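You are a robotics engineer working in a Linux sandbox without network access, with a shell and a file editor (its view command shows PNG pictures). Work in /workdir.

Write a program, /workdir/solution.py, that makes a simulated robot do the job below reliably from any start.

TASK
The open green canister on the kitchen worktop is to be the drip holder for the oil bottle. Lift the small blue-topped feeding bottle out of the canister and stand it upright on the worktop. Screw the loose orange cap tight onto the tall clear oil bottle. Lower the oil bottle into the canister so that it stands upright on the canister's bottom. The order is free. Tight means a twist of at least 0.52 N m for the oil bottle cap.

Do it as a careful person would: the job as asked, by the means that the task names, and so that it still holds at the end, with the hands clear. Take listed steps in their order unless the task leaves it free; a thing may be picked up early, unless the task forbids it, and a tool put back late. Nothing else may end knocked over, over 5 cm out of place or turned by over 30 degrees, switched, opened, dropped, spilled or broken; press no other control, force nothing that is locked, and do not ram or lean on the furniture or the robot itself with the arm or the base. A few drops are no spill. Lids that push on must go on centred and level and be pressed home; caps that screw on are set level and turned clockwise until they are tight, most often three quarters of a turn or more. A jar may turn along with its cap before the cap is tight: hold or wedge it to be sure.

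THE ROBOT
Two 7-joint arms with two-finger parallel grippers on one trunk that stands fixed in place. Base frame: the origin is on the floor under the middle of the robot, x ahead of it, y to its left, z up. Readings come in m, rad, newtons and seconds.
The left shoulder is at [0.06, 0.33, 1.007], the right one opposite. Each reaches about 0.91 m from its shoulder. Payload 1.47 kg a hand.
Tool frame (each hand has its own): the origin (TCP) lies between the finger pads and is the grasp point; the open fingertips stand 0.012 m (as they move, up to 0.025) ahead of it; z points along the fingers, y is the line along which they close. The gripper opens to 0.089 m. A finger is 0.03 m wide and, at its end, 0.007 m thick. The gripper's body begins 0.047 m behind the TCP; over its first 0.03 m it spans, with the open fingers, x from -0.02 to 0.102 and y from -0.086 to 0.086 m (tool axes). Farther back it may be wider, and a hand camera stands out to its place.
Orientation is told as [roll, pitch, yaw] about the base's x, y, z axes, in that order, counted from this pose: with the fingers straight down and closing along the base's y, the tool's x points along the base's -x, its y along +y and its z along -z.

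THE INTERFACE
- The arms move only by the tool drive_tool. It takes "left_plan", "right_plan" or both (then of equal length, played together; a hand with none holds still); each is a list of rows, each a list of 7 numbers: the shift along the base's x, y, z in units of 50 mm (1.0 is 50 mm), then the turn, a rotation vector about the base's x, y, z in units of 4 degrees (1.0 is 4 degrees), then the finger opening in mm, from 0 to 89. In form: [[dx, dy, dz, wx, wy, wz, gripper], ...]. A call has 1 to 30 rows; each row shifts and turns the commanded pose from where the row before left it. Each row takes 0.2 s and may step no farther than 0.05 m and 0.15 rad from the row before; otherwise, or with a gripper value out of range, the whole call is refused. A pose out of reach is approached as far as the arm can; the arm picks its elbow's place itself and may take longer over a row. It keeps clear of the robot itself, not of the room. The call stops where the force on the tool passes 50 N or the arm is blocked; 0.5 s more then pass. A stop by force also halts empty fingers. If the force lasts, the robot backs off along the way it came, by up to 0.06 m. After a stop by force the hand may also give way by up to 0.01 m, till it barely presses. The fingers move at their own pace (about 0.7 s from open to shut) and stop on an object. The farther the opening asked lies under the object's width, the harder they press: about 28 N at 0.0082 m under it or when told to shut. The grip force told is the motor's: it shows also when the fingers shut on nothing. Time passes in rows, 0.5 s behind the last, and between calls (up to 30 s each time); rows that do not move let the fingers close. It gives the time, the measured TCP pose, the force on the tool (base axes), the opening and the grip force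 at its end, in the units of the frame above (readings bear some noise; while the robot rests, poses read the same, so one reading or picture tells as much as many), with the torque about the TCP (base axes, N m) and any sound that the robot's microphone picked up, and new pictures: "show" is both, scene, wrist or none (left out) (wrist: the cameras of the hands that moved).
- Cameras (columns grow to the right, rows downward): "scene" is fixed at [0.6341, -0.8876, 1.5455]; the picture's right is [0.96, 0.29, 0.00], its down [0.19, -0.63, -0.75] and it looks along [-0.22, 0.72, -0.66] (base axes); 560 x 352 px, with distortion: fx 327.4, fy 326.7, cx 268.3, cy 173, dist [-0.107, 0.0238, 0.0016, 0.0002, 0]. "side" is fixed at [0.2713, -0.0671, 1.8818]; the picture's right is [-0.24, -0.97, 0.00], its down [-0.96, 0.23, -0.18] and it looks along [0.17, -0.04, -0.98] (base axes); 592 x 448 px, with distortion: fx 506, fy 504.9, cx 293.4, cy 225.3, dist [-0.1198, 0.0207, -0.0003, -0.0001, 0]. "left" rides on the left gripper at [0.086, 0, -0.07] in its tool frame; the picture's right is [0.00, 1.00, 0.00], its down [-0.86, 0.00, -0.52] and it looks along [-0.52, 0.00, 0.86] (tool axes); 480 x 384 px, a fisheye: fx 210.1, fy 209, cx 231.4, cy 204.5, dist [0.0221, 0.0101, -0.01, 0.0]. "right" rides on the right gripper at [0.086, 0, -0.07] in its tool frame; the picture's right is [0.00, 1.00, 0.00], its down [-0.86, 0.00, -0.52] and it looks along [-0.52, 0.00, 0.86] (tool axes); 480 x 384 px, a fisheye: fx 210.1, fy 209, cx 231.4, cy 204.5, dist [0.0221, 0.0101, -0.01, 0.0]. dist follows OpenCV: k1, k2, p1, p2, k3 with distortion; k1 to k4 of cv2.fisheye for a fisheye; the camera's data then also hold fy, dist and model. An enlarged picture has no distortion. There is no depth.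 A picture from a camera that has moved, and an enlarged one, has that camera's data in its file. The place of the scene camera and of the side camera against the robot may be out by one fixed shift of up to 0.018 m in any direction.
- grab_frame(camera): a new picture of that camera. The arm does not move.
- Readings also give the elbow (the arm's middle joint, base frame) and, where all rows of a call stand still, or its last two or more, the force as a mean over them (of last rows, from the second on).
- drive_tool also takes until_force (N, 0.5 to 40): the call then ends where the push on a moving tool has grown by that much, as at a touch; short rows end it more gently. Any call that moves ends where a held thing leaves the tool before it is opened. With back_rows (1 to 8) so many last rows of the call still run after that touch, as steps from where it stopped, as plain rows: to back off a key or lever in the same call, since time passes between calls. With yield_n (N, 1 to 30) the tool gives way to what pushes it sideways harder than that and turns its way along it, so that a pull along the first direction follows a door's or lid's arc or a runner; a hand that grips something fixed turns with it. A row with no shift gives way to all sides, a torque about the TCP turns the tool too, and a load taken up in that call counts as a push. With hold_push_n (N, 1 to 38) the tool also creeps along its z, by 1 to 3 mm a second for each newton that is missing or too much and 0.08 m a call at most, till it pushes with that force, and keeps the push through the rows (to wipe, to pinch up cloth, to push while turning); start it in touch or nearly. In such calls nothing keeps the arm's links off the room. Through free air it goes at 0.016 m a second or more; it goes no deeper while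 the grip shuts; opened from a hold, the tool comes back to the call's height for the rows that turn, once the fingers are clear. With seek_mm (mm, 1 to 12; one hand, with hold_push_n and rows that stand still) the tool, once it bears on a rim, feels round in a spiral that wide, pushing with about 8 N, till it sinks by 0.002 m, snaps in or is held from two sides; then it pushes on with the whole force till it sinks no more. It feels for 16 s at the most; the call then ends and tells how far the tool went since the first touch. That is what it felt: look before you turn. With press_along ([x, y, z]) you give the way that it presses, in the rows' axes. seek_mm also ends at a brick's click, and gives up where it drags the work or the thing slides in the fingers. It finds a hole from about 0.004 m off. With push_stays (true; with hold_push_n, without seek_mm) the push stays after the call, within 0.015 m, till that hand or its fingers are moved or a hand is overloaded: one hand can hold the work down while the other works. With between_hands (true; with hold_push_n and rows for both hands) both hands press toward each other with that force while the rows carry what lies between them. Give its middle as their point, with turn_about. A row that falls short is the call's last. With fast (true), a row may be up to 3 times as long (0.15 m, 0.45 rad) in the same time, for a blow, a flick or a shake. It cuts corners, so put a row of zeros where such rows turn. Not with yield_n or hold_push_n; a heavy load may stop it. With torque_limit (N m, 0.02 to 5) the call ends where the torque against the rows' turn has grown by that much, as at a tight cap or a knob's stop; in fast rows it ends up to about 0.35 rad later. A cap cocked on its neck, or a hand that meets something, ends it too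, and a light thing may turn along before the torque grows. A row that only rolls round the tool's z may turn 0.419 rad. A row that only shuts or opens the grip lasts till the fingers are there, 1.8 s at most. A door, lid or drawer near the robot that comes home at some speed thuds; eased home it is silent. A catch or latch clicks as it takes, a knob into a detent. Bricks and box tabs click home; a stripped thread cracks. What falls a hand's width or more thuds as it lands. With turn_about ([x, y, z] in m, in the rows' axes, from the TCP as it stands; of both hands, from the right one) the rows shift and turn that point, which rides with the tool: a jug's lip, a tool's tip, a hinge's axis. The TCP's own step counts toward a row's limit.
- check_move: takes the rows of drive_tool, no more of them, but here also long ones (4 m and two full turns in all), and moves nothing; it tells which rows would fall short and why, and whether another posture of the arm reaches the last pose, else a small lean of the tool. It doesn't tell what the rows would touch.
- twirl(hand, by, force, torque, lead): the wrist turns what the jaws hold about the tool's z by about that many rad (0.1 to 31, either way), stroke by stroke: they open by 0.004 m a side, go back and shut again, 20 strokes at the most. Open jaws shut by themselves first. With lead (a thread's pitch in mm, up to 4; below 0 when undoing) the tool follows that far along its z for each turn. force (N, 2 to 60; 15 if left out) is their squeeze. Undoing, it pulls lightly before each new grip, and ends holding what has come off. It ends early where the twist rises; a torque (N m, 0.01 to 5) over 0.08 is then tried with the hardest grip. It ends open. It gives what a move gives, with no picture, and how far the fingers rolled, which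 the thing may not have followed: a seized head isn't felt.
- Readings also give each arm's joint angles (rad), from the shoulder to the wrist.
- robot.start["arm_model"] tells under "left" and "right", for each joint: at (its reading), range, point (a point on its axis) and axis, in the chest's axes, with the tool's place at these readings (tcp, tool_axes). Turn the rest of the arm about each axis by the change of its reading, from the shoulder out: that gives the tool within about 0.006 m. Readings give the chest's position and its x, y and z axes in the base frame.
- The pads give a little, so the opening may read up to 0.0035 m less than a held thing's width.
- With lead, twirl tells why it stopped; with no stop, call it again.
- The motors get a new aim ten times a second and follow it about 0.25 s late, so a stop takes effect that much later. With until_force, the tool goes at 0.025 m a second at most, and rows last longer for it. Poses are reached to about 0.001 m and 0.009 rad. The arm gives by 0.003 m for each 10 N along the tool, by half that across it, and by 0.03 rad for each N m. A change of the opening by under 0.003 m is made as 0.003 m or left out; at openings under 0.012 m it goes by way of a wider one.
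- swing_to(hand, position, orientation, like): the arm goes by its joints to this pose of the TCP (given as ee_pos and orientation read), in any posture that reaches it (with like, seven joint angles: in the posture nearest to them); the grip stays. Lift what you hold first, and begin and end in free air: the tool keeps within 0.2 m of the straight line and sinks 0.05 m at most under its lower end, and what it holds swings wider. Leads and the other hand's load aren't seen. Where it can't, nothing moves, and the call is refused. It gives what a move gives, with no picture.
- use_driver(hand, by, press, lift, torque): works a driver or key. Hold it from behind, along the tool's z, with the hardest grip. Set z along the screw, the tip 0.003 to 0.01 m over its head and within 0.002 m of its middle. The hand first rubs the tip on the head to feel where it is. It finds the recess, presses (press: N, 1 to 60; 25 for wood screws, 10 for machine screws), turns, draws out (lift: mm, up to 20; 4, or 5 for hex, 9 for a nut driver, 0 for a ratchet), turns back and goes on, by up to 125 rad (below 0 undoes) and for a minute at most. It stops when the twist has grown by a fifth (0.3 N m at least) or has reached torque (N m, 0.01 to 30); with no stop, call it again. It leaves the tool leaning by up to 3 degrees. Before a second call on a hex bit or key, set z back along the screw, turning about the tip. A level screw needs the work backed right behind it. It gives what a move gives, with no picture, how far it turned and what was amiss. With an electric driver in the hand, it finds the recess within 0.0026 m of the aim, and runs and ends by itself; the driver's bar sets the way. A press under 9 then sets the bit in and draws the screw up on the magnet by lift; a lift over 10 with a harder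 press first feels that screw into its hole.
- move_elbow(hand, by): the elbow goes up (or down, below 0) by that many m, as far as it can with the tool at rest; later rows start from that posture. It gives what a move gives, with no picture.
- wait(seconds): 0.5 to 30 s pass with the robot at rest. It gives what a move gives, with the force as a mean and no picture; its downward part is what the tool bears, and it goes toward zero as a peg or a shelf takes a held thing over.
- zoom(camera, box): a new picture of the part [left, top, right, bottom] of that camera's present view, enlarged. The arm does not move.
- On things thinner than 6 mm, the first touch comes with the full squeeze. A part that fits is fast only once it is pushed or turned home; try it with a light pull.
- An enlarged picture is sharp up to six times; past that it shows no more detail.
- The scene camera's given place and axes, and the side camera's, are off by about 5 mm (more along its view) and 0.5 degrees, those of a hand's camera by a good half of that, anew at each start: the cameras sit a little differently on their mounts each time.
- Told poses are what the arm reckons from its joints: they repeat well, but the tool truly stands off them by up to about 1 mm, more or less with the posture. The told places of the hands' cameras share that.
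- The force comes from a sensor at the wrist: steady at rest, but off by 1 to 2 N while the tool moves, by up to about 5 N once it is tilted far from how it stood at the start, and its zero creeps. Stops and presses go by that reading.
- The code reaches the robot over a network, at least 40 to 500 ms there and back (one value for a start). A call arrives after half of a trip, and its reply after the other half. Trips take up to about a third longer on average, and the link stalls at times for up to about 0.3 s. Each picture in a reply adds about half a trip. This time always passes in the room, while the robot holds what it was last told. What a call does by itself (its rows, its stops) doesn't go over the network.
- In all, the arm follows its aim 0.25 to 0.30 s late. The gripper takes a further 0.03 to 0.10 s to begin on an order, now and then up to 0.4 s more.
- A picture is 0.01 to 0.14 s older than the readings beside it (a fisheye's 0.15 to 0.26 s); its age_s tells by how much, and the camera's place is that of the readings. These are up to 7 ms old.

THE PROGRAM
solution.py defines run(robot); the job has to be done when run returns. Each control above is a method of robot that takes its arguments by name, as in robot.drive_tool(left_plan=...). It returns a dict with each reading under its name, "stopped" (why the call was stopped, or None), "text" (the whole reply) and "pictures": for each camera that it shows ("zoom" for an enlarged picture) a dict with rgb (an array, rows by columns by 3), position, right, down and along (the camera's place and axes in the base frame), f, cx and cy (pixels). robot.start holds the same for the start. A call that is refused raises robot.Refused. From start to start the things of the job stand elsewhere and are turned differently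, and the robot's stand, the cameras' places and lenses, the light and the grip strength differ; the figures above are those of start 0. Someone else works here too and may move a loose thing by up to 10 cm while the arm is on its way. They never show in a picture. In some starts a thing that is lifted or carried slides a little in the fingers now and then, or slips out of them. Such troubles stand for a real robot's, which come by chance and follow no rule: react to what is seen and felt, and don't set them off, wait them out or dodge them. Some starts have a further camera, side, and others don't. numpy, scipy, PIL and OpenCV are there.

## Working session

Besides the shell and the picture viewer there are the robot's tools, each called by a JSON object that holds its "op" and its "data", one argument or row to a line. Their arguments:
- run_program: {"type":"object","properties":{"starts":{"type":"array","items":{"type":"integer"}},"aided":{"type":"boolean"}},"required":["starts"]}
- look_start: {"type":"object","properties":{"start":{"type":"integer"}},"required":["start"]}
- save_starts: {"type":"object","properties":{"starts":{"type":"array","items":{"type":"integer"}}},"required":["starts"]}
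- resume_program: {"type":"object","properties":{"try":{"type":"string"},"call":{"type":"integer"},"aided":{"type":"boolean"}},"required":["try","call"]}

Start 0 reads:
t: 0.0
left_ee_pos: [0.3851, 0.0704, 1.1998]
left_orientation: [0.0, 0.0, 0.0]
left_contact_force: [0.0, 0.0, 0.0]
left_wrist_torque: [0.0, 0.0, 0.0]
left_grip_width: 0.0887
left_finger_force: 0.0
left_joint angles: [0.595, -0.115, 0.07, 1.491, 0.009, 1.765, -2.475]
left_elbow: [0.0728, 0.3169, 1.3039]
right_ee_pos: [0.3023, -0.249, 1.157]
right_orientation: [0.0, 0.002, -0.002]
right_contact_force: [0.0, 0.0, 0.0]
right_wrist_torque: [0.0, 0.0, 0.0]
right_grip_width: 0.0887
right_finger_force: 0.1
right_joint angles: [1.143, -0.803, -0.419, 2.058, -0.305, 1.829, -2.377]
right_elbow: [0.006, -0.4999, 1.245]
chest position: [0.0, 0.0001, 1.0069]
chest axes: [[1.0, -0.0002, 0.0], [0.0002, 1.0, 0.0], [0.0, 0.0, 1.0]]
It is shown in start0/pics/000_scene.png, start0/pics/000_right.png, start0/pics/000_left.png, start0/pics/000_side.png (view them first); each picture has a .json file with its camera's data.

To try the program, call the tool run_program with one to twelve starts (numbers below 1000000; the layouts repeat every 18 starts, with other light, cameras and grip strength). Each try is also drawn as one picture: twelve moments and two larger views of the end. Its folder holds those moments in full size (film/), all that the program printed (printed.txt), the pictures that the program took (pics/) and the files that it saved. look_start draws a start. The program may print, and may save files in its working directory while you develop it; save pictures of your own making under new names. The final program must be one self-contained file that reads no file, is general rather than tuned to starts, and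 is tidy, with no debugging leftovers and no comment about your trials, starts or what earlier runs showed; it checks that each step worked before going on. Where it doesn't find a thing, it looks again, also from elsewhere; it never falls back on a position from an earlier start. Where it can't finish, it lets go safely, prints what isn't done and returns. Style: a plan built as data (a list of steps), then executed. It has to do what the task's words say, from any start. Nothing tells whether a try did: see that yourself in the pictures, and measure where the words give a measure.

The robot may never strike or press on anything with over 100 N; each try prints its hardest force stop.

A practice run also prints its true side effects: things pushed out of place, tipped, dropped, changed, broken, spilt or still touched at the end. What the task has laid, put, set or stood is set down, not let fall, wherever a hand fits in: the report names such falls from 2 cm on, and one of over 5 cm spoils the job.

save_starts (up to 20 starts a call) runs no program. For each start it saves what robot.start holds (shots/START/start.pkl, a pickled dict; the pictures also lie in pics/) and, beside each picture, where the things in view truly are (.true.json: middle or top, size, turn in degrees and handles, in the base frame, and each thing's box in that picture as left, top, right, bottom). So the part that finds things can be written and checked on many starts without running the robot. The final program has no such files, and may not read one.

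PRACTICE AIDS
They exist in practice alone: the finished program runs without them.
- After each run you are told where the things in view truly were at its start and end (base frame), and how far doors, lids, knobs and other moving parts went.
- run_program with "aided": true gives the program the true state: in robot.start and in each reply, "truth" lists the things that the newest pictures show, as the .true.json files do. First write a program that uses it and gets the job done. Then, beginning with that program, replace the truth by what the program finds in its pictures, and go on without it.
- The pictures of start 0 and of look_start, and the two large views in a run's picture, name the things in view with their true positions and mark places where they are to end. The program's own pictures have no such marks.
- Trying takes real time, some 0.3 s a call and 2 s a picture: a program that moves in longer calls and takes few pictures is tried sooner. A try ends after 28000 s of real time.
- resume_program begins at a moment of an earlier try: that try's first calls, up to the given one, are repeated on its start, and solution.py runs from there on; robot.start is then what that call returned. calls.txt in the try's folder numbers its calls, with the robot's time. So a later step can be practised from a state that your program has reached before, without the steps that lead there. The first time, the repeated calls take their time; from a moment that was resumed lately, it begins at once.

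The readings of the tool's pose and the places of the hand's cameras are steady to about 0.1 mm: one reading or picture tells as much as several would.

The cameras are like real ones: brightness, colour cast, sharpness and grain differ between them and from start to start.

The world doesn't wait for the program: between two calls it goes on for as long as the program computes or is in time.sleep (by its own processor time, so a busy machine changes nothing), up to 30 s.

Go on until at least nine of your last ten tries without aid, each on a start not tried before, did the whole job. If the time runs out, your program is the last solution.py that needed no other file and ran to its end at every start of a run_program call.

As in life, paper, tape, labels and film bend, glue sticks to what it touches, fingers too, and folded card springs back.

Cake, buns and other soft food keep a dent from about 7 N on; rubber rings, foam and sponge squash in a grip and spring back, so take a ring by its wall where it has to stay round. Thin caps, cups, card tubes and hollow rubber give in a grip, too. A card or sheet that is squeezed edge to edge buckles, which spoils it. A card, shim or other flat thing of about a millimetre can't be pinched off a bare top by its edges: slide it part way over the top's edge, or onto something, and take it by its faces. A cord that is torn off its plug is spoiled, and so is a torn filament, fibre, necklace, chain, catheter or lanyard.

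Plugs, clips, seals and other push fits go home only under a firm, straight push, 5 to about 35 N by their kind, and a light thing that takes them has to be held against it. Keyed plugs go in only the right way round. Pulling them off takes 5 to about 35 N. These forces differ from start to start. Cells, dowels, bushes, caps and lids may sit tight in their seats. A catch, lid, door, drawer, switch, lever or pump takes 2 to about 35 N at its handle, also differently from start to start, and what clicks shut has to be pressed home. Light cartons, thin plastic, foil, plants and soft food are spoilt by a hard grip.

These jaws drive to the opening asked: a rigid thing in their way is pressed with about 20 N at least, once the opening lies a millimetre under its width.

```bash
cd /workdir; ls -laR . | head -60; cat start0/pics/*.json; nproc; free -g; python3 -V; pip list 2>/dev/null
```

```text
.:
total 16
drwxr-xr-x  4 agent agent 4096 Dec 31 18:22 .
drwxr-xr-x 22 root  root  4096 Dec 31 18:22 ..
drwxr-xr-x  2 agent agent 4096 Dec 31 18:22 pics
drwxr-xr-x  3 agent agent 4096 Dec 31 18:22 start0

./pics:
total 8
drwxr-xr-x 2 agent agent 4096 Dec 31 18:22 .
drwxr-xr-x 4 agent agent 4096 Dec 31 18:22 ..

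./start0:
total 12
drwxr-xr-x 3 agent agent 4096 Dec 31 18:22 .
drwxr-xr-x 4 agent agent 4096 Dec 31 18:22 ..
drwxr-xr-x 2 agent agent 4096 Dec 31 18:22 pics

./start0/pics:
total 1336
drwxr-xr-x 2 agent agent   4096 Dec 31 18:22 .
drwxr-xr-x 3 agent agent   4096 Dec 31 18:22 ..
-rw-r--r-- 1 agent agent    268 Jan  1  1970 000_left.json
-rw-r--r-- 1 agent agent 301053 Jan  1  1970 000_left.png
-rw-r--r-- 1 agent agent    268 Jan  1  1970 000_right.json
-rw-r--r-- 1 agent agent 302553 Jan  1  1970 000_right.png
-rw-r--r-- 1 agent agent    275 Jan  1  1970 000_scene.json
-rw-r--r-- 1 agent agent 335525 Jan  1  1970 000_scene.png
-rw-r--r-- 1 agent agent    280 Jan  1  1970 000_side.json
-rw-r--r-- 1 agent agent 401397 Jan  1  1970 000_side.png
{"position": [0.2984, 0.0703, 1.2694], "right": [0.0007, 1.0, -0.0002], "down": [0.8553, -0.0005, 0.5181], "along": [0.5181, -0.0006, -0.8553], "f": 210.1, "cx": 231.4, "cy": 204.5, "fy": 209.0, "dist": [0.0221, 0.0101, -0.01, 0.0], "model": "fisheye", "age_s": 0.224}{"position": [0.2158, -0.2483, 1.2267], "right": [0.0016, 1.0, 0.0003], "down": [0.8565, -0.0015, 0.5161], "along": [0.5161, -0.0006, -0.8565], "f": 210.1, "cx": 231.4, "cy": 204.5, "fy": 209.0, "dist": [0.0221, 0.0101, -0.01, 0.0], "model": "fisheye", "age_s": 0.191}{"position": [0.6341, -0.8876, 1.5455], "right": [0.9574, 0.2889, 0.0], "down": [0.1902, -0.6302, -0.7528], "along": [-0.2175, 0.7207, -0.6583], "f": 327.4, "cx": 268.3, "cy": 173.0, "fy": 326.7, "dist": [-0.107, 0.0238, 0.0016, 0.0002, 0], "model": "radial", "age_s": 0.098}{"position": [0.2713, -0.0671, 1.8818], "right": [-0.2359, -0.9718, 0.0], "down": [-0.9563, 0.2321, -0.1777], "along": [0.1727, -0.0419, -0.9841], "f": 506.0, "cx": 293.4, "cy": 225.3, "fy": 504.9, "dist": [-0.1198, 0.0207, -0.0003, -0.0001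, 0], "model": "radial", "age_s": 0.099}2
               total        used        free      shared  buff/cache   available
Mem:               3           0           3           0           0           3
Swap:              0           0           0
Python 3.13.15
```

View /workdir/start0/pics/000_scene.png

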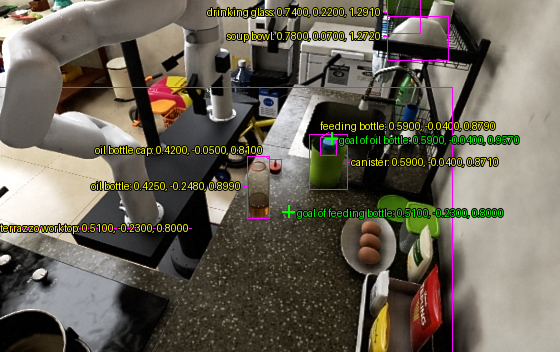

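View /workdir/start0/pics/000_side.png

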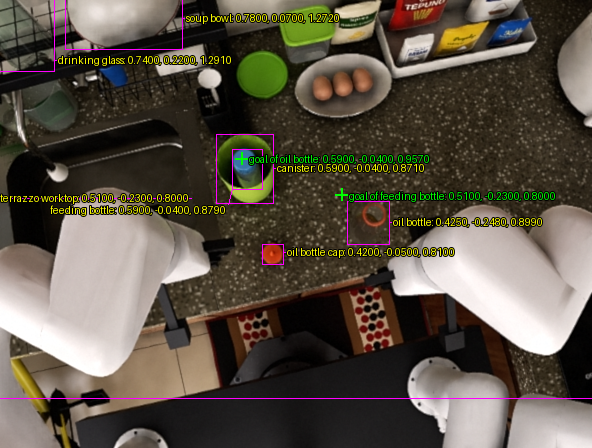

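View /workdir/start0/pics/000_left.png

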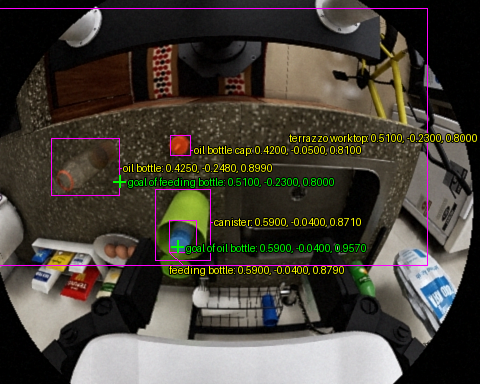

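View /workdir/start0/pics/000_right.png

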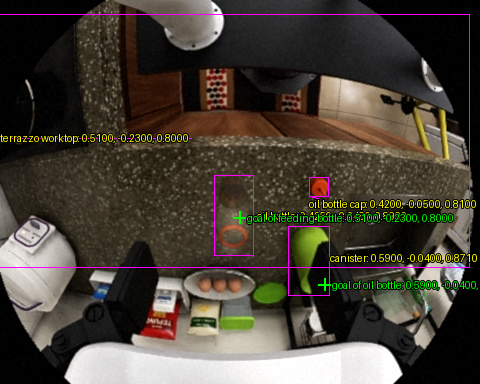

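{"op": "save_starts", "data": {
  "starts": [0,1,2,3,4,5,6,7,8,9,10,11,12,13,14,15,16,17]
}}

```text
shots/0: start.pkl, pics/000_scene.true.json, pics/000_right.true.json, pics/000_left.true.json, pics/000_side.true.json
shots/1: start.pkl, pics/000_scene.true.json, pics/000_right.true.json, pics/000_left.true.json
shots/2: start.pkl, pics/000_scene.true.json, pics/000_right.true.json, pics/000_left.true.json, pics/000_side.true.json
shots/3: start.pkl, pics/000_scene.true.json, pics/000_right.true.json, pics/000_left.true.json, pics/000_side.true.json
shots/4: start.pkl, pics/000_scene.true.json, pics/000_right.true.json, pics/000_left.true.json, pics/000_side.true.json
shots/5: start.pkl, pics/000_scene.true.json, pics/000_right.true.json, pics/000_left.true.json
shots/6: start.pkl, pics/000_scene.true.json, pics/000_right.true.json, pics/000_left.true.json, pics/000_side.true.json
shots/7: start.pkl, pics/000_scene.true.json, pics/000_right.true.json, pics/000_left.true.json, pics/000_side.true.json
shots/8: start.pkl, pics/000_scene.true.json, pics/000_right.true.json, pics/000_left.true.json, pics/000_side.true.json
shots/9: start.pkl, pics/000_scene.true.json, pics/000_right.true.json, pics/000_left.true.json, pics/000_side.true.json
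shots/10: start.pkl, pics/000_scene.true.json, pics/000_right.true.json, pics/000_left.true.json, pics/000_side.true.json
shots/11: start.pkl, pics/000_scene.true.json, pics/000_right.true.json, pics/000_left.true.json, pics/000_side.true.json
shots/12: start.pkl, pics/000_scene.true.json, pics/000_right.true.json, pics/000_left.true.json, pics/000_side.true.json
shots/13: start.pkl, pics/000_scene.true.json, pics/000_right.true.json, pics/000_left.true.json
shots/14: start.pkl, pics/000_scene.true.json, pics/000_right.true.json, pics/000_left.true.json
shots/15: start.pkl, pics/000_scene.true.json, pics/000_right.true.json, pics/000_left.true.json, pics/000_side.true.json
shots/16: start.pkl, pics/000_scene.true.json, pics/000_right.true.json, pics/000_left.true.json, pics/000_side.true.json
shots/17: start.pkl, pics/000_scene.true.json, pics/000_right.true.json, pics/000_left.true.json, pics/000_side.true.json
```

```bash
cd /workdir; ls shots/0 shots/0/pics; cat shots/0/pics/000_scene.true.json; echo; cat shots/0/pics/000_left.true.json; echo; python3 -c "
import pickle,numpy as np,pprint
s=pickle.load(open('shots/0/start.pkl','rb'))
for k,v in s.items():
    if k=='pictures':
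        for c,p in v.items(): print(c,{a:(b if a!='rgb' else b.shape) for a,b in p.items()})
    else: print(k); pprint.pprint(v,width=200)
import cv2,scipy;print(cv2.__version__,scipy.__version__,np.__version__)
"
```

```text
shots/0:
pics
start.pkl

shots/0/pics:
000_left.json
000_left.png
000_left.true.json
000_right.json
000_right.png
000_right.true.json
000_scene.json
000_scene.png
000_scene.true.json
000_side.json
000_side.png
000_side.true.json
{"time_s": 0.0, "things": [{"name": "feeding bottle", "centre": [0.59, -0.04, 0.879], "size": [0.05, 0.05, 0.15], "yaw": -90.0, "tilt": 0, "foot_top_z": [0.804, 0.954], "box": [320, 137, 336, 155]}, {"name": "terrazzo worktop", "top": [0.51, -0.23, 0.8], "size": [0.54, 0.3], "yaw": -90.0, "box": [-28, 87, 452, 364]}, {"name": "oil bottle", "centre": [0.425, -0.248, 0.899], "size": [0.062, 0.062, 0.198], "yaw": 177.0, "tilt": 0, "foot_top_z": [0.8, 0.998], "box": [247, 156, 269, 218]}, {"name": "canister", "centre": [0.59, -0.04, 0.871], "size": [0.11, 0.11, 0.142], "yaw": -90.0, "tilt": 0, "foot_top_z": [0.8, 0.942], "box": [309, 134, 347, 189]}, {"name": "drinking glass", "centre": [0.74, 0.22, 1.291], "size": [0.074, 0.07, 0.11], "yaw": -90.0, "tilt": 180, "foot_top_z": [1.236, 1.346], "box": [387, -10, 420, 33]}, {"name": "soup bowl", "centre": [0.78, 0.07, 1.272], "size": [0.17, 0.162, 0.071], "yaw": -90.0, "tilt": 180, "foot_top_z": [1.236, 1.307], "box": [387, 16, 448, 60]}, {"name": "oil bottle cap", "centre": [0.42, -0.05, 0.81], "size": [0.042, 0.042, 0.02], "yaw": -90.0, "tilt": 0, "foot_top_z": [0.8, 0.82], "box": [269, 159, 281, 175]}]}
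{"time_s": 0.0, "things": [{"name": "feeding bottle", "centre": [0.59, -0.04, 0.879], "size": [0.05, 0.05, 0.15], "yaw": -90.0, "tilt": 0, "foot_top_z": [0.804, 0.954], "box": [169, 220, 196, 252]}, {"name": "terrazzo worktop", "top": [0.51, -0.23, 0.8], "size": [0.54, 0.3], "yaw": -90.0, "box": [-10, 8, 427, 265]}, {"name": "oil bottle", "centre": [0.425, -0.248, 0.899], "size": [0.062, 0.062, 0.198], "yaw": 177.0, "tilt": 0, "foot_top_z": [0.8, 0.998], "box": [51, 138, 119, 195]}, {"name": "canister", "centre": [0.59, -0.04, 0.871], "size": [0.11, 0.11, 0.142], "yaw": -90.0, "tilt": 0, "foot_top_z": [0.8, 0.942], "box": [155, 189, 210, 260]}, {"name": "drinking glass", "centre": [0.74, 0.22, 1.291], "size": [0.074, 0.07, 0.11], "yaw": -90.0, "tilt": 180, "foot_top_z": [1.236, 1.346]}, {"name": "soup bowl", "centre": [0.78, 0.07, 1.272], "size": [0.17, 0.162, 0.071], "yaw": -90.0, "tilt": 180, "foot_top_z": [1.236, 1.307]}, {"name": "oil bottle cap", "centre": [0.42, -0.05, 0.81], "size": [0.042, 0.042, 0.02], "yaw": -90.0, "tilt": 0, "foot_top_z": [0.8, 0.82], "box": [170, 135, 190, 155]}]}
stopped
None
text
('t: 0.0\n'
 'left_ee_pos: [0.3851, 0.0704, 1.1998]\n'
 'left_orientation: [0.0, 0.0, 0.0]\n'
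 'left_contact_force: [0.0, 0.0, 0.0]\n'
 'left_wrist_torque: [0.0, 0.0, 0.0]\n'
 'left_grip_width: 0.0887\n'
 'left_finger_force: 0.0\n'
 'left_joint angles: [0.595, -0.115, 0.07, 1.491, 0.009, 1.765, -2.475]\n'
 'left_elbow: [0.0728, 0.3169, 1.3039]\n'
 'right_ee_pos: [0.3023, -0.249, 1.157]\n'
 'right_orientation: [0.0, 0.002, -0.002]\n'
 'right_contact_force: [0.0, 0.0, 0.0]\n'
 'right_wrist_torque: [0.0, 0.0, 0.0]\n'
 'right_grip_width: 0.0887\n'
 'right_finger_force: 0.1\n'
 'right_joint angles: [1.143, -0.803, -0.419, 2.058, -0.305, 1.829, -2.377]\n'
 'right_elbow: [0.006, -0.4999, 1.245]\n'
 'chest position: [0.0, 0.0001, 1.0069]\n'
 'chest axes: [[1.0, -0.0002, 0.0], [0.0002, 1.0, 0.0], [0.0, 0.0, 1.0]]')
t
0.0
left_ee_pos
[0.3851, 0.0704, 1.1998]
left_orientation
[0.0, 0.0, 0.0]
left_contact_force
[0.0, 0.0, 0.0]
left_wrist_torque
[0.0, 0.0, 0.0]
left_grip_width
0.0887
left_finger_force
0.0
left_joint angles
[0.595, -0.115, 0.07, 1.491, 0.009, 1.765, -2.475]
left_elbow
[0.0728, 0.3169, 1.3039]
right_ee_pos
[0.3023, -0.249, 1.157]
right_orientation
[0.0, 0.002, -0.002]
right_contact_force
[0.0, 0.0, 0.0]
right_wrist_torque
[0.0, 0.0, 0.0]
right_grip_width
0.0887
right_finger_force
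0.1
right_joint angles
[1.143, -0.803, -0.419, 2.058, -0.305, 1.829, -2.377]
right_elbow
[0.006, -0.4999, 1.245]
chest position
[0.0, 0.0001, 1.0069]
chest axes
[[1.0, -0.0002, 0.0], [0.0002, 1.0, 0.0], [0.0, 0.0, 1.0]]
scene {'position': array([ 0.6341, -0.8876,  1.5455]), 'right': array([0.9574, 0.2889, 0.    ]), 'down': array([ 0.1902, -0.6302, -0.7528]), 'along': array([-0.2175,  0.7207, -0.6583]), 'f': 327.4, 'cx': 268.3, 'cy': 173.0, 'fy': 326.7, 'dist': array([-0.107 ,  0.0238,  0.0016,  0.0002,  0.    ]), 'model': 'radial', 'age_s': 0.098, 'rgb': (352, 560, 3)}
right {'position': array([ 0.2158, -0.2483,  1.2267]), 'right': array([1.6e-03, 1.0e+00, 3.0e-04]), 'down': array([ 0.8565, -0.0015,  0.5161]), 'along': array([ 5.161e-01, -6.000e-04, -8.565e-01]), 'f': 210.1, 'cx': 231.4, 'cy': 204.5, 'fy': 209.0, 'dist': array([ 0.0221,  0.0101, -0.01  ,  0.    ]), 'model': 'fisheye', 'age_s': 0.191, 'rgb': (384, 480, 3)}
left {'position': array([0.2984, 0.0703, 1.2694]), 'right': array([ 7.e-04,  1.e+00, -2.e-04]), 'down': array([ 8.553e-01, -5.000e-04,  5.181e-01]), 'along': array([ 5.181e-01, -6.000e-04, -8.553e-01]), 'f': 210.1, 'cx': 231.4, 'cy': 204.5, 'fy': 209.0, 'dist': array([ 0.0221,  0.0101, -0.01  ,  0.    ]), 'model': 'fisheye', 'age_s': 0.224, 'rgb': (384, 480, 3)}
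side {'position': array([ 0.2713, -0.0671,  1.8818]), 'right': array([-0.2359, -0.9718,  0.    ]), 'down': array([-0.9563,  0.2321, -0.1777]), 'along': array([ 0.1727, -0.0419, -0.9841]), 'f': 506.0, 'cx': 293.4, 'cy': 225.3, 'fy': 504.9, 'dist': array([-1.198e-01,  2.070e-02, -3.000e-04, -1.000e-04,  0.000e+00]), 'model': 'radial', 'age_s': 0.099, 'rgb': (448, 592, 3)}
arm_model
{'left': {'at': [0.59586, -0.11449, 0.06964, 1.48999, 0.0082, 1.76488, -2.47575],
          'axis': [[0.0, 0.0, -1.0], [0.5612, 0.8277, 0.0], [0.0946, -0.0641, -0.9935], [0.617, 0.7869, 0.0079], [-0.7711, 0.6065, -0.1938], [0.6183, 0.786, -0.0001], [-0.0007, 0.0007, 1.0]],
          'point': [[0.06, 0.33, 0.0], [0.06, 0.33, 0.0], [0.0323, 0.3488, 0.2911], [0.0733, 0.3166, 0.2971], [0.3252, 0.1176, 0.4395], [0.3252, 0.1176, 0.4395], [0.385, 0.0706, 0.3426]],
          'range': [[-3.05433, 3.05433], [-2.02458, 2.05949], [-3.05433, 3.05433], [-0.05236, 3.15905], [-3.05433, 3.05433], [-1.65806, 3.10669], [-3.05433, 3.05433]],
          'slides': [False, False, False, False, False, False, False],
          'tcp': [0.3851, 0.0705, 0.1928],
          'tool_axes': [[-1.0, 0.0006, -0.0007], [0.0006, 1.0, -0.0007], [0.0007, -0.0007, -1.0]]},
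 'right': {'at': [1.14249, -0.80233, -0.41853, 2.05844, -0.30578, 1.82928, -2.37801],
           'axis': [[0.0, 0.0, 1.0], [-0.9097, 0.4154, 0.0], [-0.2987, -0.654, 0.695], [-0.7138, 0.6365, 0.2922], [0.6995, 0.6677, 0.2547], [-0.6907, 0.7232, 0.0012], [-0.0015, 0.0002, -1.0]],
           'point': [[0.06, -0.33, 0.0], [0.06, -0.33, 0.0], [-0.0275, -0.5216, 0.2036], [0.0058, -0.5002, 0.2381], [0.2479, -0.3014, 0.3968], [0.2479, -0.3014, 0.3968], [0.3027, -0.2489, 0.2997]],
           'range': [[-3.05433, 3.05433], [-2.02458, 2.05949], [-3.05433, 3.05433], [-0.05236, 3.15905], [-3.05433, 3.05433], [-1.65806, 3.10669], [-3.05433, 3.05433]],
           'slides': [False, False, False, False, False, False, False],
           'tcp': [0.3025, -0.2489, 0.1499],
           'tool_axes': [[-1.0, 0.0012, 0.0015], [0.0012, 1.0, 0.0002], [-0.0015, 0.0002, -1.0]]}}
4.12.0 1.16.1 2.3.5
```

```bash
cd /workdir; python3 -c "
import pickle,json,glob,numpy as np
for i in range(18):
    s=pickle.load(open(f'shots/{i}/start.pkl','rb'))
    T={}
    for f in glob.glob(f'shots/{i}/pics/*.true.json'):
        for t in json.load(open(f))['things']: T[t['name']]=t
    print(i,'L',s['left_ee_pos'],s['left_orientation'],'R',s['right_ee_pos'],s['right_orientation'],s['chest position'],s['chest axes'][0], 'scene',s['pictures']['scene']['position'], s['pictures']['scene']['rgb'].shape, s['pictures']['left']['rgb'].shape, s['pictures']['left']['f'])
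    for n in sorted(T):
        t=T[n]; print('    ',n,t.get('centre',t.get('top')),t['size'],t['yaw'],t.get('foot_top_z'))
"
python3 - <<'E'
from PIL import Image
import os
os.chdir('/workdir')
for cam,(w,h) in {'scene':(560,352),'left':(480,384),'right':(480,384)}.items():
  for part in range(2):
    M=Image.new('RGB',(w*3,h*3))
    for k in range(9):
        i=part*9+k
        M.paste(Image.open(f'shots/{i}/pics/000_{cam}.png'),((k%3)*w,(k//3)*h))
    M.save(f'/tmp/m_{cam}{part}.png')
E
```

```text
0 L [0.3851, 0.0704, 1.1998] [0.0, 0.0, 0.0] R [0.3023, -0.249, 1.157] [0.0, 0.002, -0.002] [0.0, 0.0001, 1.0069] [1.0, -0.0002, 0.0] scene [ 0.6341 -0.8876  1.5455] (352, 560, 3) (384, 480, 3) 210.1
     canister [0.59, -0.04, 0.871] [0.11, 0.11, 0.142] -90.0 [0.8, 0.942]
     drinking glass [0.74, 0.22, 1.291] [0.074, 0.07, 0.11] -90.0 [1.236, 1.346]
     feeding bottle [0.59, -0.04, 0.879] [0.05, 0.05, 0.15] -90.0 [0.804, 0.954]
     oil bottle [0.425, -0.248, 0.899] [0.062, 0.062, 0.198] 177.0 [0.8, 0.998]
     oil bottle cap [0.42, -0.05, 0.81] [0.042, 0.042, 0.02] -90.0 [0.8, 0.82]
     soup bowl [0.78, 0.07, 1.272] [0.17, 0.162, 0.071] -90.0 [1.236, 1.307]
     terrazzo worktop [0.51, -0.23, 0.8] [0.54, 0.3] -90.0 None
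1 L [0.3044, 0.1005, 1.2513] [0.0, 0.0, 0.0] R [0.3624, -0.1481, 1.221] [0.0, 0.0, 0.0] [0.0001, -0.0, 1.0069] [1.0, -0.0002, 0.0] scene [ 0.5937 -0.0355  2.2422] (352, 560, 3) (384, 480, 3) 210.1
     canister [0.69, 0.01, 0.871] [0.11, 0.11, 0.142] -90.0 [0.8, 0.942]
     feeding bottle [0.69, 0.01, 0.879] [0.05, 0.05, 0.15] -90.0 [0.804, 0.954]
     oil bottle [0.701, -0.141, 0.899] [0.062, 0.062, 0.198] 121.0 [0.8, 0.998]
     terrazzo worktop [0.61, -0.18, 0.8] [0.54, 0.3] -90.0 None
2 L [0.424, 0.4968, 1.1808] [0.002, -0.002, 0.002] R [0.3124, -0.2358, 1.203] [0.0, 0.0, 0.002] [-0.0, 0.0001, 1.0071] [1.0, -0.0002, 0.0] scene [ 0.6979 -0.7969  1.5598] (352, 560, 3) (384, 480, 3) 210.1
     canister [0.59, 0.01, 0.871] [0.11, 0.11, 0.142] -90.0 [0.8, 0.942]
     carrier bag [0.75, 0.737, 1.063] [0.22, 0.134, 0.387] -90.0 [0.87, 1.257]
     drinking glass [0.74, 0.27, 1.291] [0.074, 0.07, 0.11] -90.0 [1.236, 1.346]
     feeding bottle [0.59, 0.01, 0.879] [0.05, 0.05, 0.15] -90.0 [0.804, 0.954]
     melamine plate [0.788, 0.395, 1.314] [0.216, 0.205, 0.024] -89.0 [1.206, 1.423]
     oil bottle [0.395, -0.385, 0.899] [0.062, 0.062, 0.198] 81.0 [0.8, 0.998]
     terrazzo worktop [0.51, -0.18, 0.8] [0.54, 0.3] -90.0 None
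3 L [0.3087, 0.0825, 1.2477] [0.002, 0.0, 0.0] R [0.3188, -0.2272, 1.2179] [0.0, 0.0, 0.0] [0.0001, -0.0002, 1.007] [1.0, -0.0002, 0.0] scene [ 0.7957 -0.8243  1.565 ] (352, 560, 3) (384, 480, 3) 210.1
     canister [0.64, -0.04, 0.871] [0.11, 0.11, 0.142] -90.0 [0.8, 0.942]
     feeding bottle [0.64, -0.04, 0.879] [0.05, 0.05, 0.15] -90.0 [0.804, 0.954]
     oil bottle [0.606, -0.272, 0.899] [0.062, 0.062, 0.198] 152.0 [0.8, 0.998]
     terrazzo worktop [0.56, -0.23, 0.8] [0.54, 0.3] -90.0 None
4 L [0.3161, 0.0522, 1.2238] [0.0, 0.0, 0.0] R [0.2983, -0.2545, 1.2197] [0.0, 0.0, 0.0] [0.0, -0.0002, 1.007] [1.0, -0.0002, 0.0] scene [ 0.8518 -0.8149  1.5729] (352, 560, 3) (384, 480, 3) 210.1
     canister [0.69, -0.04, 0.871] [0.11, 0.11, 0.142] -90.0 [0.8, 0.942]
     feeding bottle [0.69, -0.04, 0.879] [0.05, 0.05, 0.15] -90.0 [0.804, 0.954]
     oil bottle [0.612, -0.339, 0.899] [0.062, 0.062, 0.198] -167.0 [0.8, 0.998]
     terrazzo worktop [0.61, -0.23, 0.8] [0.54, 0.3] -90.0 None
5 L [0.3915, 0.0029, 1.1712] [0.0, 0.0, 0.0] R [0.2904, -0.2625, 1.2539] [0.0, 0.0, 0.002] [-0.0001, -0.0001, 1.007] [1.0, -0.0002, 0.0] scene [ 0.3654 -0.321   1.8907] (352, 560, 3) (384, 480, 3) 210.1
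     canister [0.64, -0.04, 0.871] [0.11, 0.11, 0.142] -90.0 [0.8, 0.942]
     feeding bottle [0.64, -0.04, 0.879] [0.05, 0.05, 0.15] -90.0 [0.804, 0.954]
     oil bottle [0.454, -0.419, 0.899] [0.062, 0.062, 0.198] -141.0 [0.8, 0.998]
     oil bottle cap [0.47, -0.05, 0.81] [0.042, 0.042, 0.02] -90.0 [0.8, 0.82]
     terrazzo worktop [0.56, -0.23, 0.8] [0.54, 0.3] -90.0 None
6 L [0.3181, 0.0352, 1.2613] [-0.004, -0.002, 0.0] R [0.3327, -0.2074, 1.255] [-0.004, 0.002, -0.002] [-0.0, 0.0001, 1.0069] [1.0, -0.0002, 0.0] scene [ 0.7838 -0.8537  1.5122] (352, 560, 3) (384, 480, 3) 210.1
     canister [0.59, -0.04, 0.871] [0.11, 0.11, 0.142] -90.0 [0.8, 0.942]
     feeding bottle [0.59, -0.04, 0.879] [0.05, 0.05, 0.15] -90.0 [0.804, 0.954]
     oil bottle [0.366, -0.193, 0.899] [0.062, 0.062, 0.198] -139.0 [0.8, 0.998]
     terrazzo worktop [0.51, -0.23, 0.8] [0.54, 0.3] -90.0 None
7 L [0.3198, 0.0167, 1.2443] [-0.002, 0.002, -0.004] R [0.3417, -0.3131, 1.1747] [-0.002, 0.0, -0.002] [0.0001, 0.0, 1.0071] [1.0, 0.0, 0.0] scene [ 0.6665 -0.9091  1.5244] (352, 560, 3) (384, 480, 3) 210.1
     canister [0.64, -0.04, 0.871] [0.11, 0.11, 0.142] -90.0 [0.8, 0.942]
     feeding bottle [0.64, -0.04, 0.879] [0.05, 0.05, 0.15] -90.0 [0.804, 0.954]
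     oil bottle [0.474, -0.448, 0.899] [0.062, 0.062, 0.198] -104.0 [0.8, 0.998]
     terrazzo worktop [0.56, -0.23, 0.8] [0.54, 0.3] -90.0 None
8 L [0.3828, 0.082, 1.1616] [0.0, 0.0, 0.0] R [0.3522, -0.1728, 1.1905] [0.002, -0.002, 0.0] [0.0, 0.0001, 1.007] [1.0, 0.0, 0.0] scene [0.4337 1.1445 1.936 ] (352, 560, 3) (384, 480, 3) 210.1
     canister [0.64, -0.04, 0.871] [0.11, 0.11, 0.142] -90.0 [0.8, 0.942]
     feeding bottle [0.64, -0.04, 0.879] [0.05, 0.05, 0.15] -90.0 [0.804, 0.954]
     oil bottle [0.49, -0.138, 0.899] [0.062, 0.062, 0.198] -41.0 [0.8, 0.998]
     oil bottle cap [0.47, -0.05, 0.81] [0.042, 0.042, 0.02] -90.0 [0.8, 0.82]
     terrazzo worktop [0.56, -0.23, 0.8] [0.54, 0.3] -90.0 None
9 L [0.3633, 0.1441, 1.2167] [0.0, 0.002, -0.004] R [0.3199, -0.2257, 1.2229] [0.0, 0.0, 0.0] [0.0001, 0.0001, 1.0071] [1.0, -0.0002, 0.0] scene [ 0.8197 -0.7923  1.5644] (352, 560, 3) (384, 480, 3) 210.1
     canister [0.69, 0.01, 0.871] [0.11, 0.11, 0.142] -90.0 [0.8, 0.942]
     feeding bottle [0.69, 0.01, 0.879] [0.05, 0.05, 0.15] -90.0 [0.804, 0.954]
     oil bottle [0.491, -0.172, 0.899] [0.062, 0.062, 0.198] 159.0 [0.8, 0.998]
     terrazzo worktop [0.61, -0.18, 0.8] [0.54, 0.3] -90.0 None
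10 L [0.3644, 0.1428, 1.1677] [0.0, 0.0, -0.002] R [0.3411, -0.1925, 1.2262] [0.004, 0.0, -0.002] [-0.0, -0.0, 1.0071] [1.0, -0.0002, 0.0] scene [ 0.7556 -0.8229  1.5283] (352, 560, 3) (384, 480, 3) 210.1
     canister [0.64, 0.01, 0.871] [0.11, 0.11, 0.142] -90.0 [0.8, 0.942]
     feeding bottle [0.64, 0.01, 0.879] [0.05, 0.05, 0.15] -90.0 [0.804, 0.954]
     oil bottle [0.627, -0.161, 0.899] [0.062, 0.062, 0.198] -12.0 [0.8, 0.998]
     oil bottle cap [0.47, 0.0, 0.81] [0.042, 0.042, 0.02] -90.0 [0.8, 0.82]
     terrazzo worktop [0.56, -0.18, 0.8] [0.54, 0.3] -90.0 None
11 L [0.4116, 0.5216, 1.169] [0.0, 0.0, 0.0] R [0.3051, -0.246, 1.2524] [0.0, -0.002, 0.0] [-0.0001, 0.0, 1.007] [1.0, -0.0002, 0.0] scene [0.7836 0.8673 1.5654] (352, 560, 3) (384, 480, 3) 210.1
     canister [0.69, -0.04, 0.871] [0.11, 0.11, 0.142] -90.0 [0.8, 0.942]
     feeding bottle [0.69, -0.04, 0.879] [0.05, 0.05, 0.15] -90.0 [0.804, 0.954]
     oil bottle [0.639, -0.329, 0.899] [0.062, 0.062, 0.198] -2.0 [0.8, 0.998]
     terrazzo worktop [0.61, -0.23, 0.8] [0.54, 0.3] -90.0 None
12 L [0.319, 0.0234, 1.208] [0.0, 0.0, -0.002] R [0.2939, -0.2593, 1.2379] [-0.002, 0.002, -0.002] [0.0, 0.0, 1.0071] [1.0, -0.0002, 0.0] scene [0.2478 0.7427 1.7415] (352, 560, 3) (384, 480, 3) 210.1
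     canister [0.59, -0.04, 0.871] [0.11, 0.11, 0.142] -90.0 [0.8, 0.942]
     feeding bottle [0.59, -0.04, 0.879] [0.05, 0.05, 0.15] -90.0 [0.804, 0.954]
     oil bottle [0.471, -0.419, 0.899] [0.062, 0.062, 0.198] 116.0 [0.8, 0.998]
     oil bottle cap [0.42, -0.05, 0.81] [0.042, 0.042, 0.02] -90.0 [0.8, 0.82]
     terrazzo worktop [0.51, -0.23, 0.8] [0.54, 0.3] -90.0 None
13 L [0.3906, 0.0251, 1.1906] [0.0, 0.0, 0.0] R [0.3093, -0.2394, 1.2195] [-0.001, 0.0, 0.002] [-0.0, 0.0001, 1.007] [1.0, -0.0002, 0.0] scene [ 0.4475 -0.4205  2.2231] (352, 560, 3) (384, 480, 3) 210.1
     canister [0.64, 0.01, 0.871] [0.11, 0.11, 0.142] -90.0 [0.8, 0.942]
     feeding bottle [0.64, 0.01, 0.879] [0.05, 0.05, 0.15] -90.0 [0.804, 0.954]
     oil bottle [0.642, -0.401, 0.899] [0.062, 0.062, 0.198] 63.0 [0.8, 0.998]
     oil bottle cap [0.47, 0.0, 0.81] [0.042, 0.042, 0.02] -90.0 [0.8, 0.82]
     terrazzo worktop [0.56, -0.18, 0.8] [0.54, 0.3] -90.0 None
14 L [0.3736, 0.1182, 1.1643] [-0.002, 0.0, 0.0] R [0.3087, -0.2414, 1.1617] [0.0, -0.002, 0.0] [-0.0, -0.0001, 1.007] [1.0, -0.0002, 0.0] scene [ 0.3347 -0.0243  1.9089] (352, 560, 3) (384, 480, 3) 210.1
     canister [0.59, -0.04, 0.871] [0.11, 0.11, 0.142] -90.0 [0.8, 0.942]
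     drinking glass [0.74, 0.22, 1.291] [0.074, 0.07, 0.11] -90.0 [1.236, 1.346]
     feeding bottle [0.59, -0.04, 0.879] [0.05, 0.05, 0.15] -90.0 [0.804, 0.954]
     oil bottle [0.406, -0.132, 0.899] [0.062, 0.062, 0.198] -12.0 [0.8, 0.998]
     oil bottle cap [0.42, -0.05, 0.81] [0.042, 0.042, 0.02] -90.0 [0.8, 0.82]
     soup bowl [0.78, 0.07, 1.272] [0.17, 0.162, 0.071] -90.0 [1.236, 1.307]
     terrazzo worktop [0.51, -0.23, 0.8] [0.54, 0.3] -90.0 None
15 L [0.3783, 0.1012, 1.1942] [0.0, 0.0, 0.0] R [0.3581, -0.1581, 1.2189] [0.0, 0.0, 0.0] [-0.0001, 0.0, 1.007] [1.0, 0.0, 0.0] scene [0.2458 0.4376 1.5871] (352, 560, 3) (384, 480, 3) 210.1
     canister [0.69, 0.01, 0.871] [0.11, 0.11, 0.142] -90.0 [0.8, 0.942]
     feeding bottle [0.69, 0.01, 0.879] [0.05, 0.05, 0.15] -90.0 [0.804, 0.954]
     oil bottle [0.627, -0.172, 0.899] [0.062, 0.062, 0.198] -126.0 [0.8, 0.998]
     oil bottle cap [0.52, 0.0, 0.81] [0.042, 0.042, 0.02] -90.0 [0.8, 0.82]
     terrazzo worktop [0.61, -0.18, 0.8] [0.54, 0.3] -90.0 None
16 L [0.3116, 0.0744, 1.249] [0.0, 0.0, 0.0] R [0.3332, -0.2048, 1.229] [-0.003, 0.0, 0.002] [-0.0001, 0.0, 1.0069] [1.0, -0.0002, 0.0] scene [-0.0131  0.6163  1.7808] (352, 560, 3) (384, 480, 3) 210.1
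     canister [0.69, 0.01, 0.871] [0.11, 0.11, 0.142] -90.0 [0.8, 0.942]
     feeding bottle [0.69, 0.01, 0.879] [0.05, 0.05, 0.15] -90.0 [0.804, 0.954]
     oil bottle [0.622, -0.275, 0.899] [0.062, 0.062, 0.198] 128.0 [0.8, 0.998]
     terrazzo worktop [0.61, -0.18, 0.8] [0.54, 0.3] -90.0 None
17 L [0.3149, 0.0582, 1.232] [0.0, 0.0, 0.0] R [0.303, -0.248, 1.2033] [0.0, 0.0, 0.0] [-0.0002, 0.0002, 1.007] [1.0, -0.0002, 0.0] scene [0.427  0.813  1.6785] (352, 560, 3) (384, 480, 3) 210.1
     canister [0.59, -0.04, 0.871] [0.11, 0.11, 0.142] -90.0 [0.8, 0.942]
     feeding bottle [0.59, -0.04, 0.879] [0.05, 0.05, 0.15] -90.0 [0.804, 0.954]
     oil bottle [0.451, -0.202, 0.899] [0.062, 0.062, 0.198] -121.0 [0.8, 0.998]
     oil bottle cap [0.42, -0.05, 0.81] [0.042, 0.042, 0.02] -90.0 [0.8, 0.82]
     terrazzo worktop [0.51, -0.23, 0.8] [0.54, 0.3] -90.0 None
```

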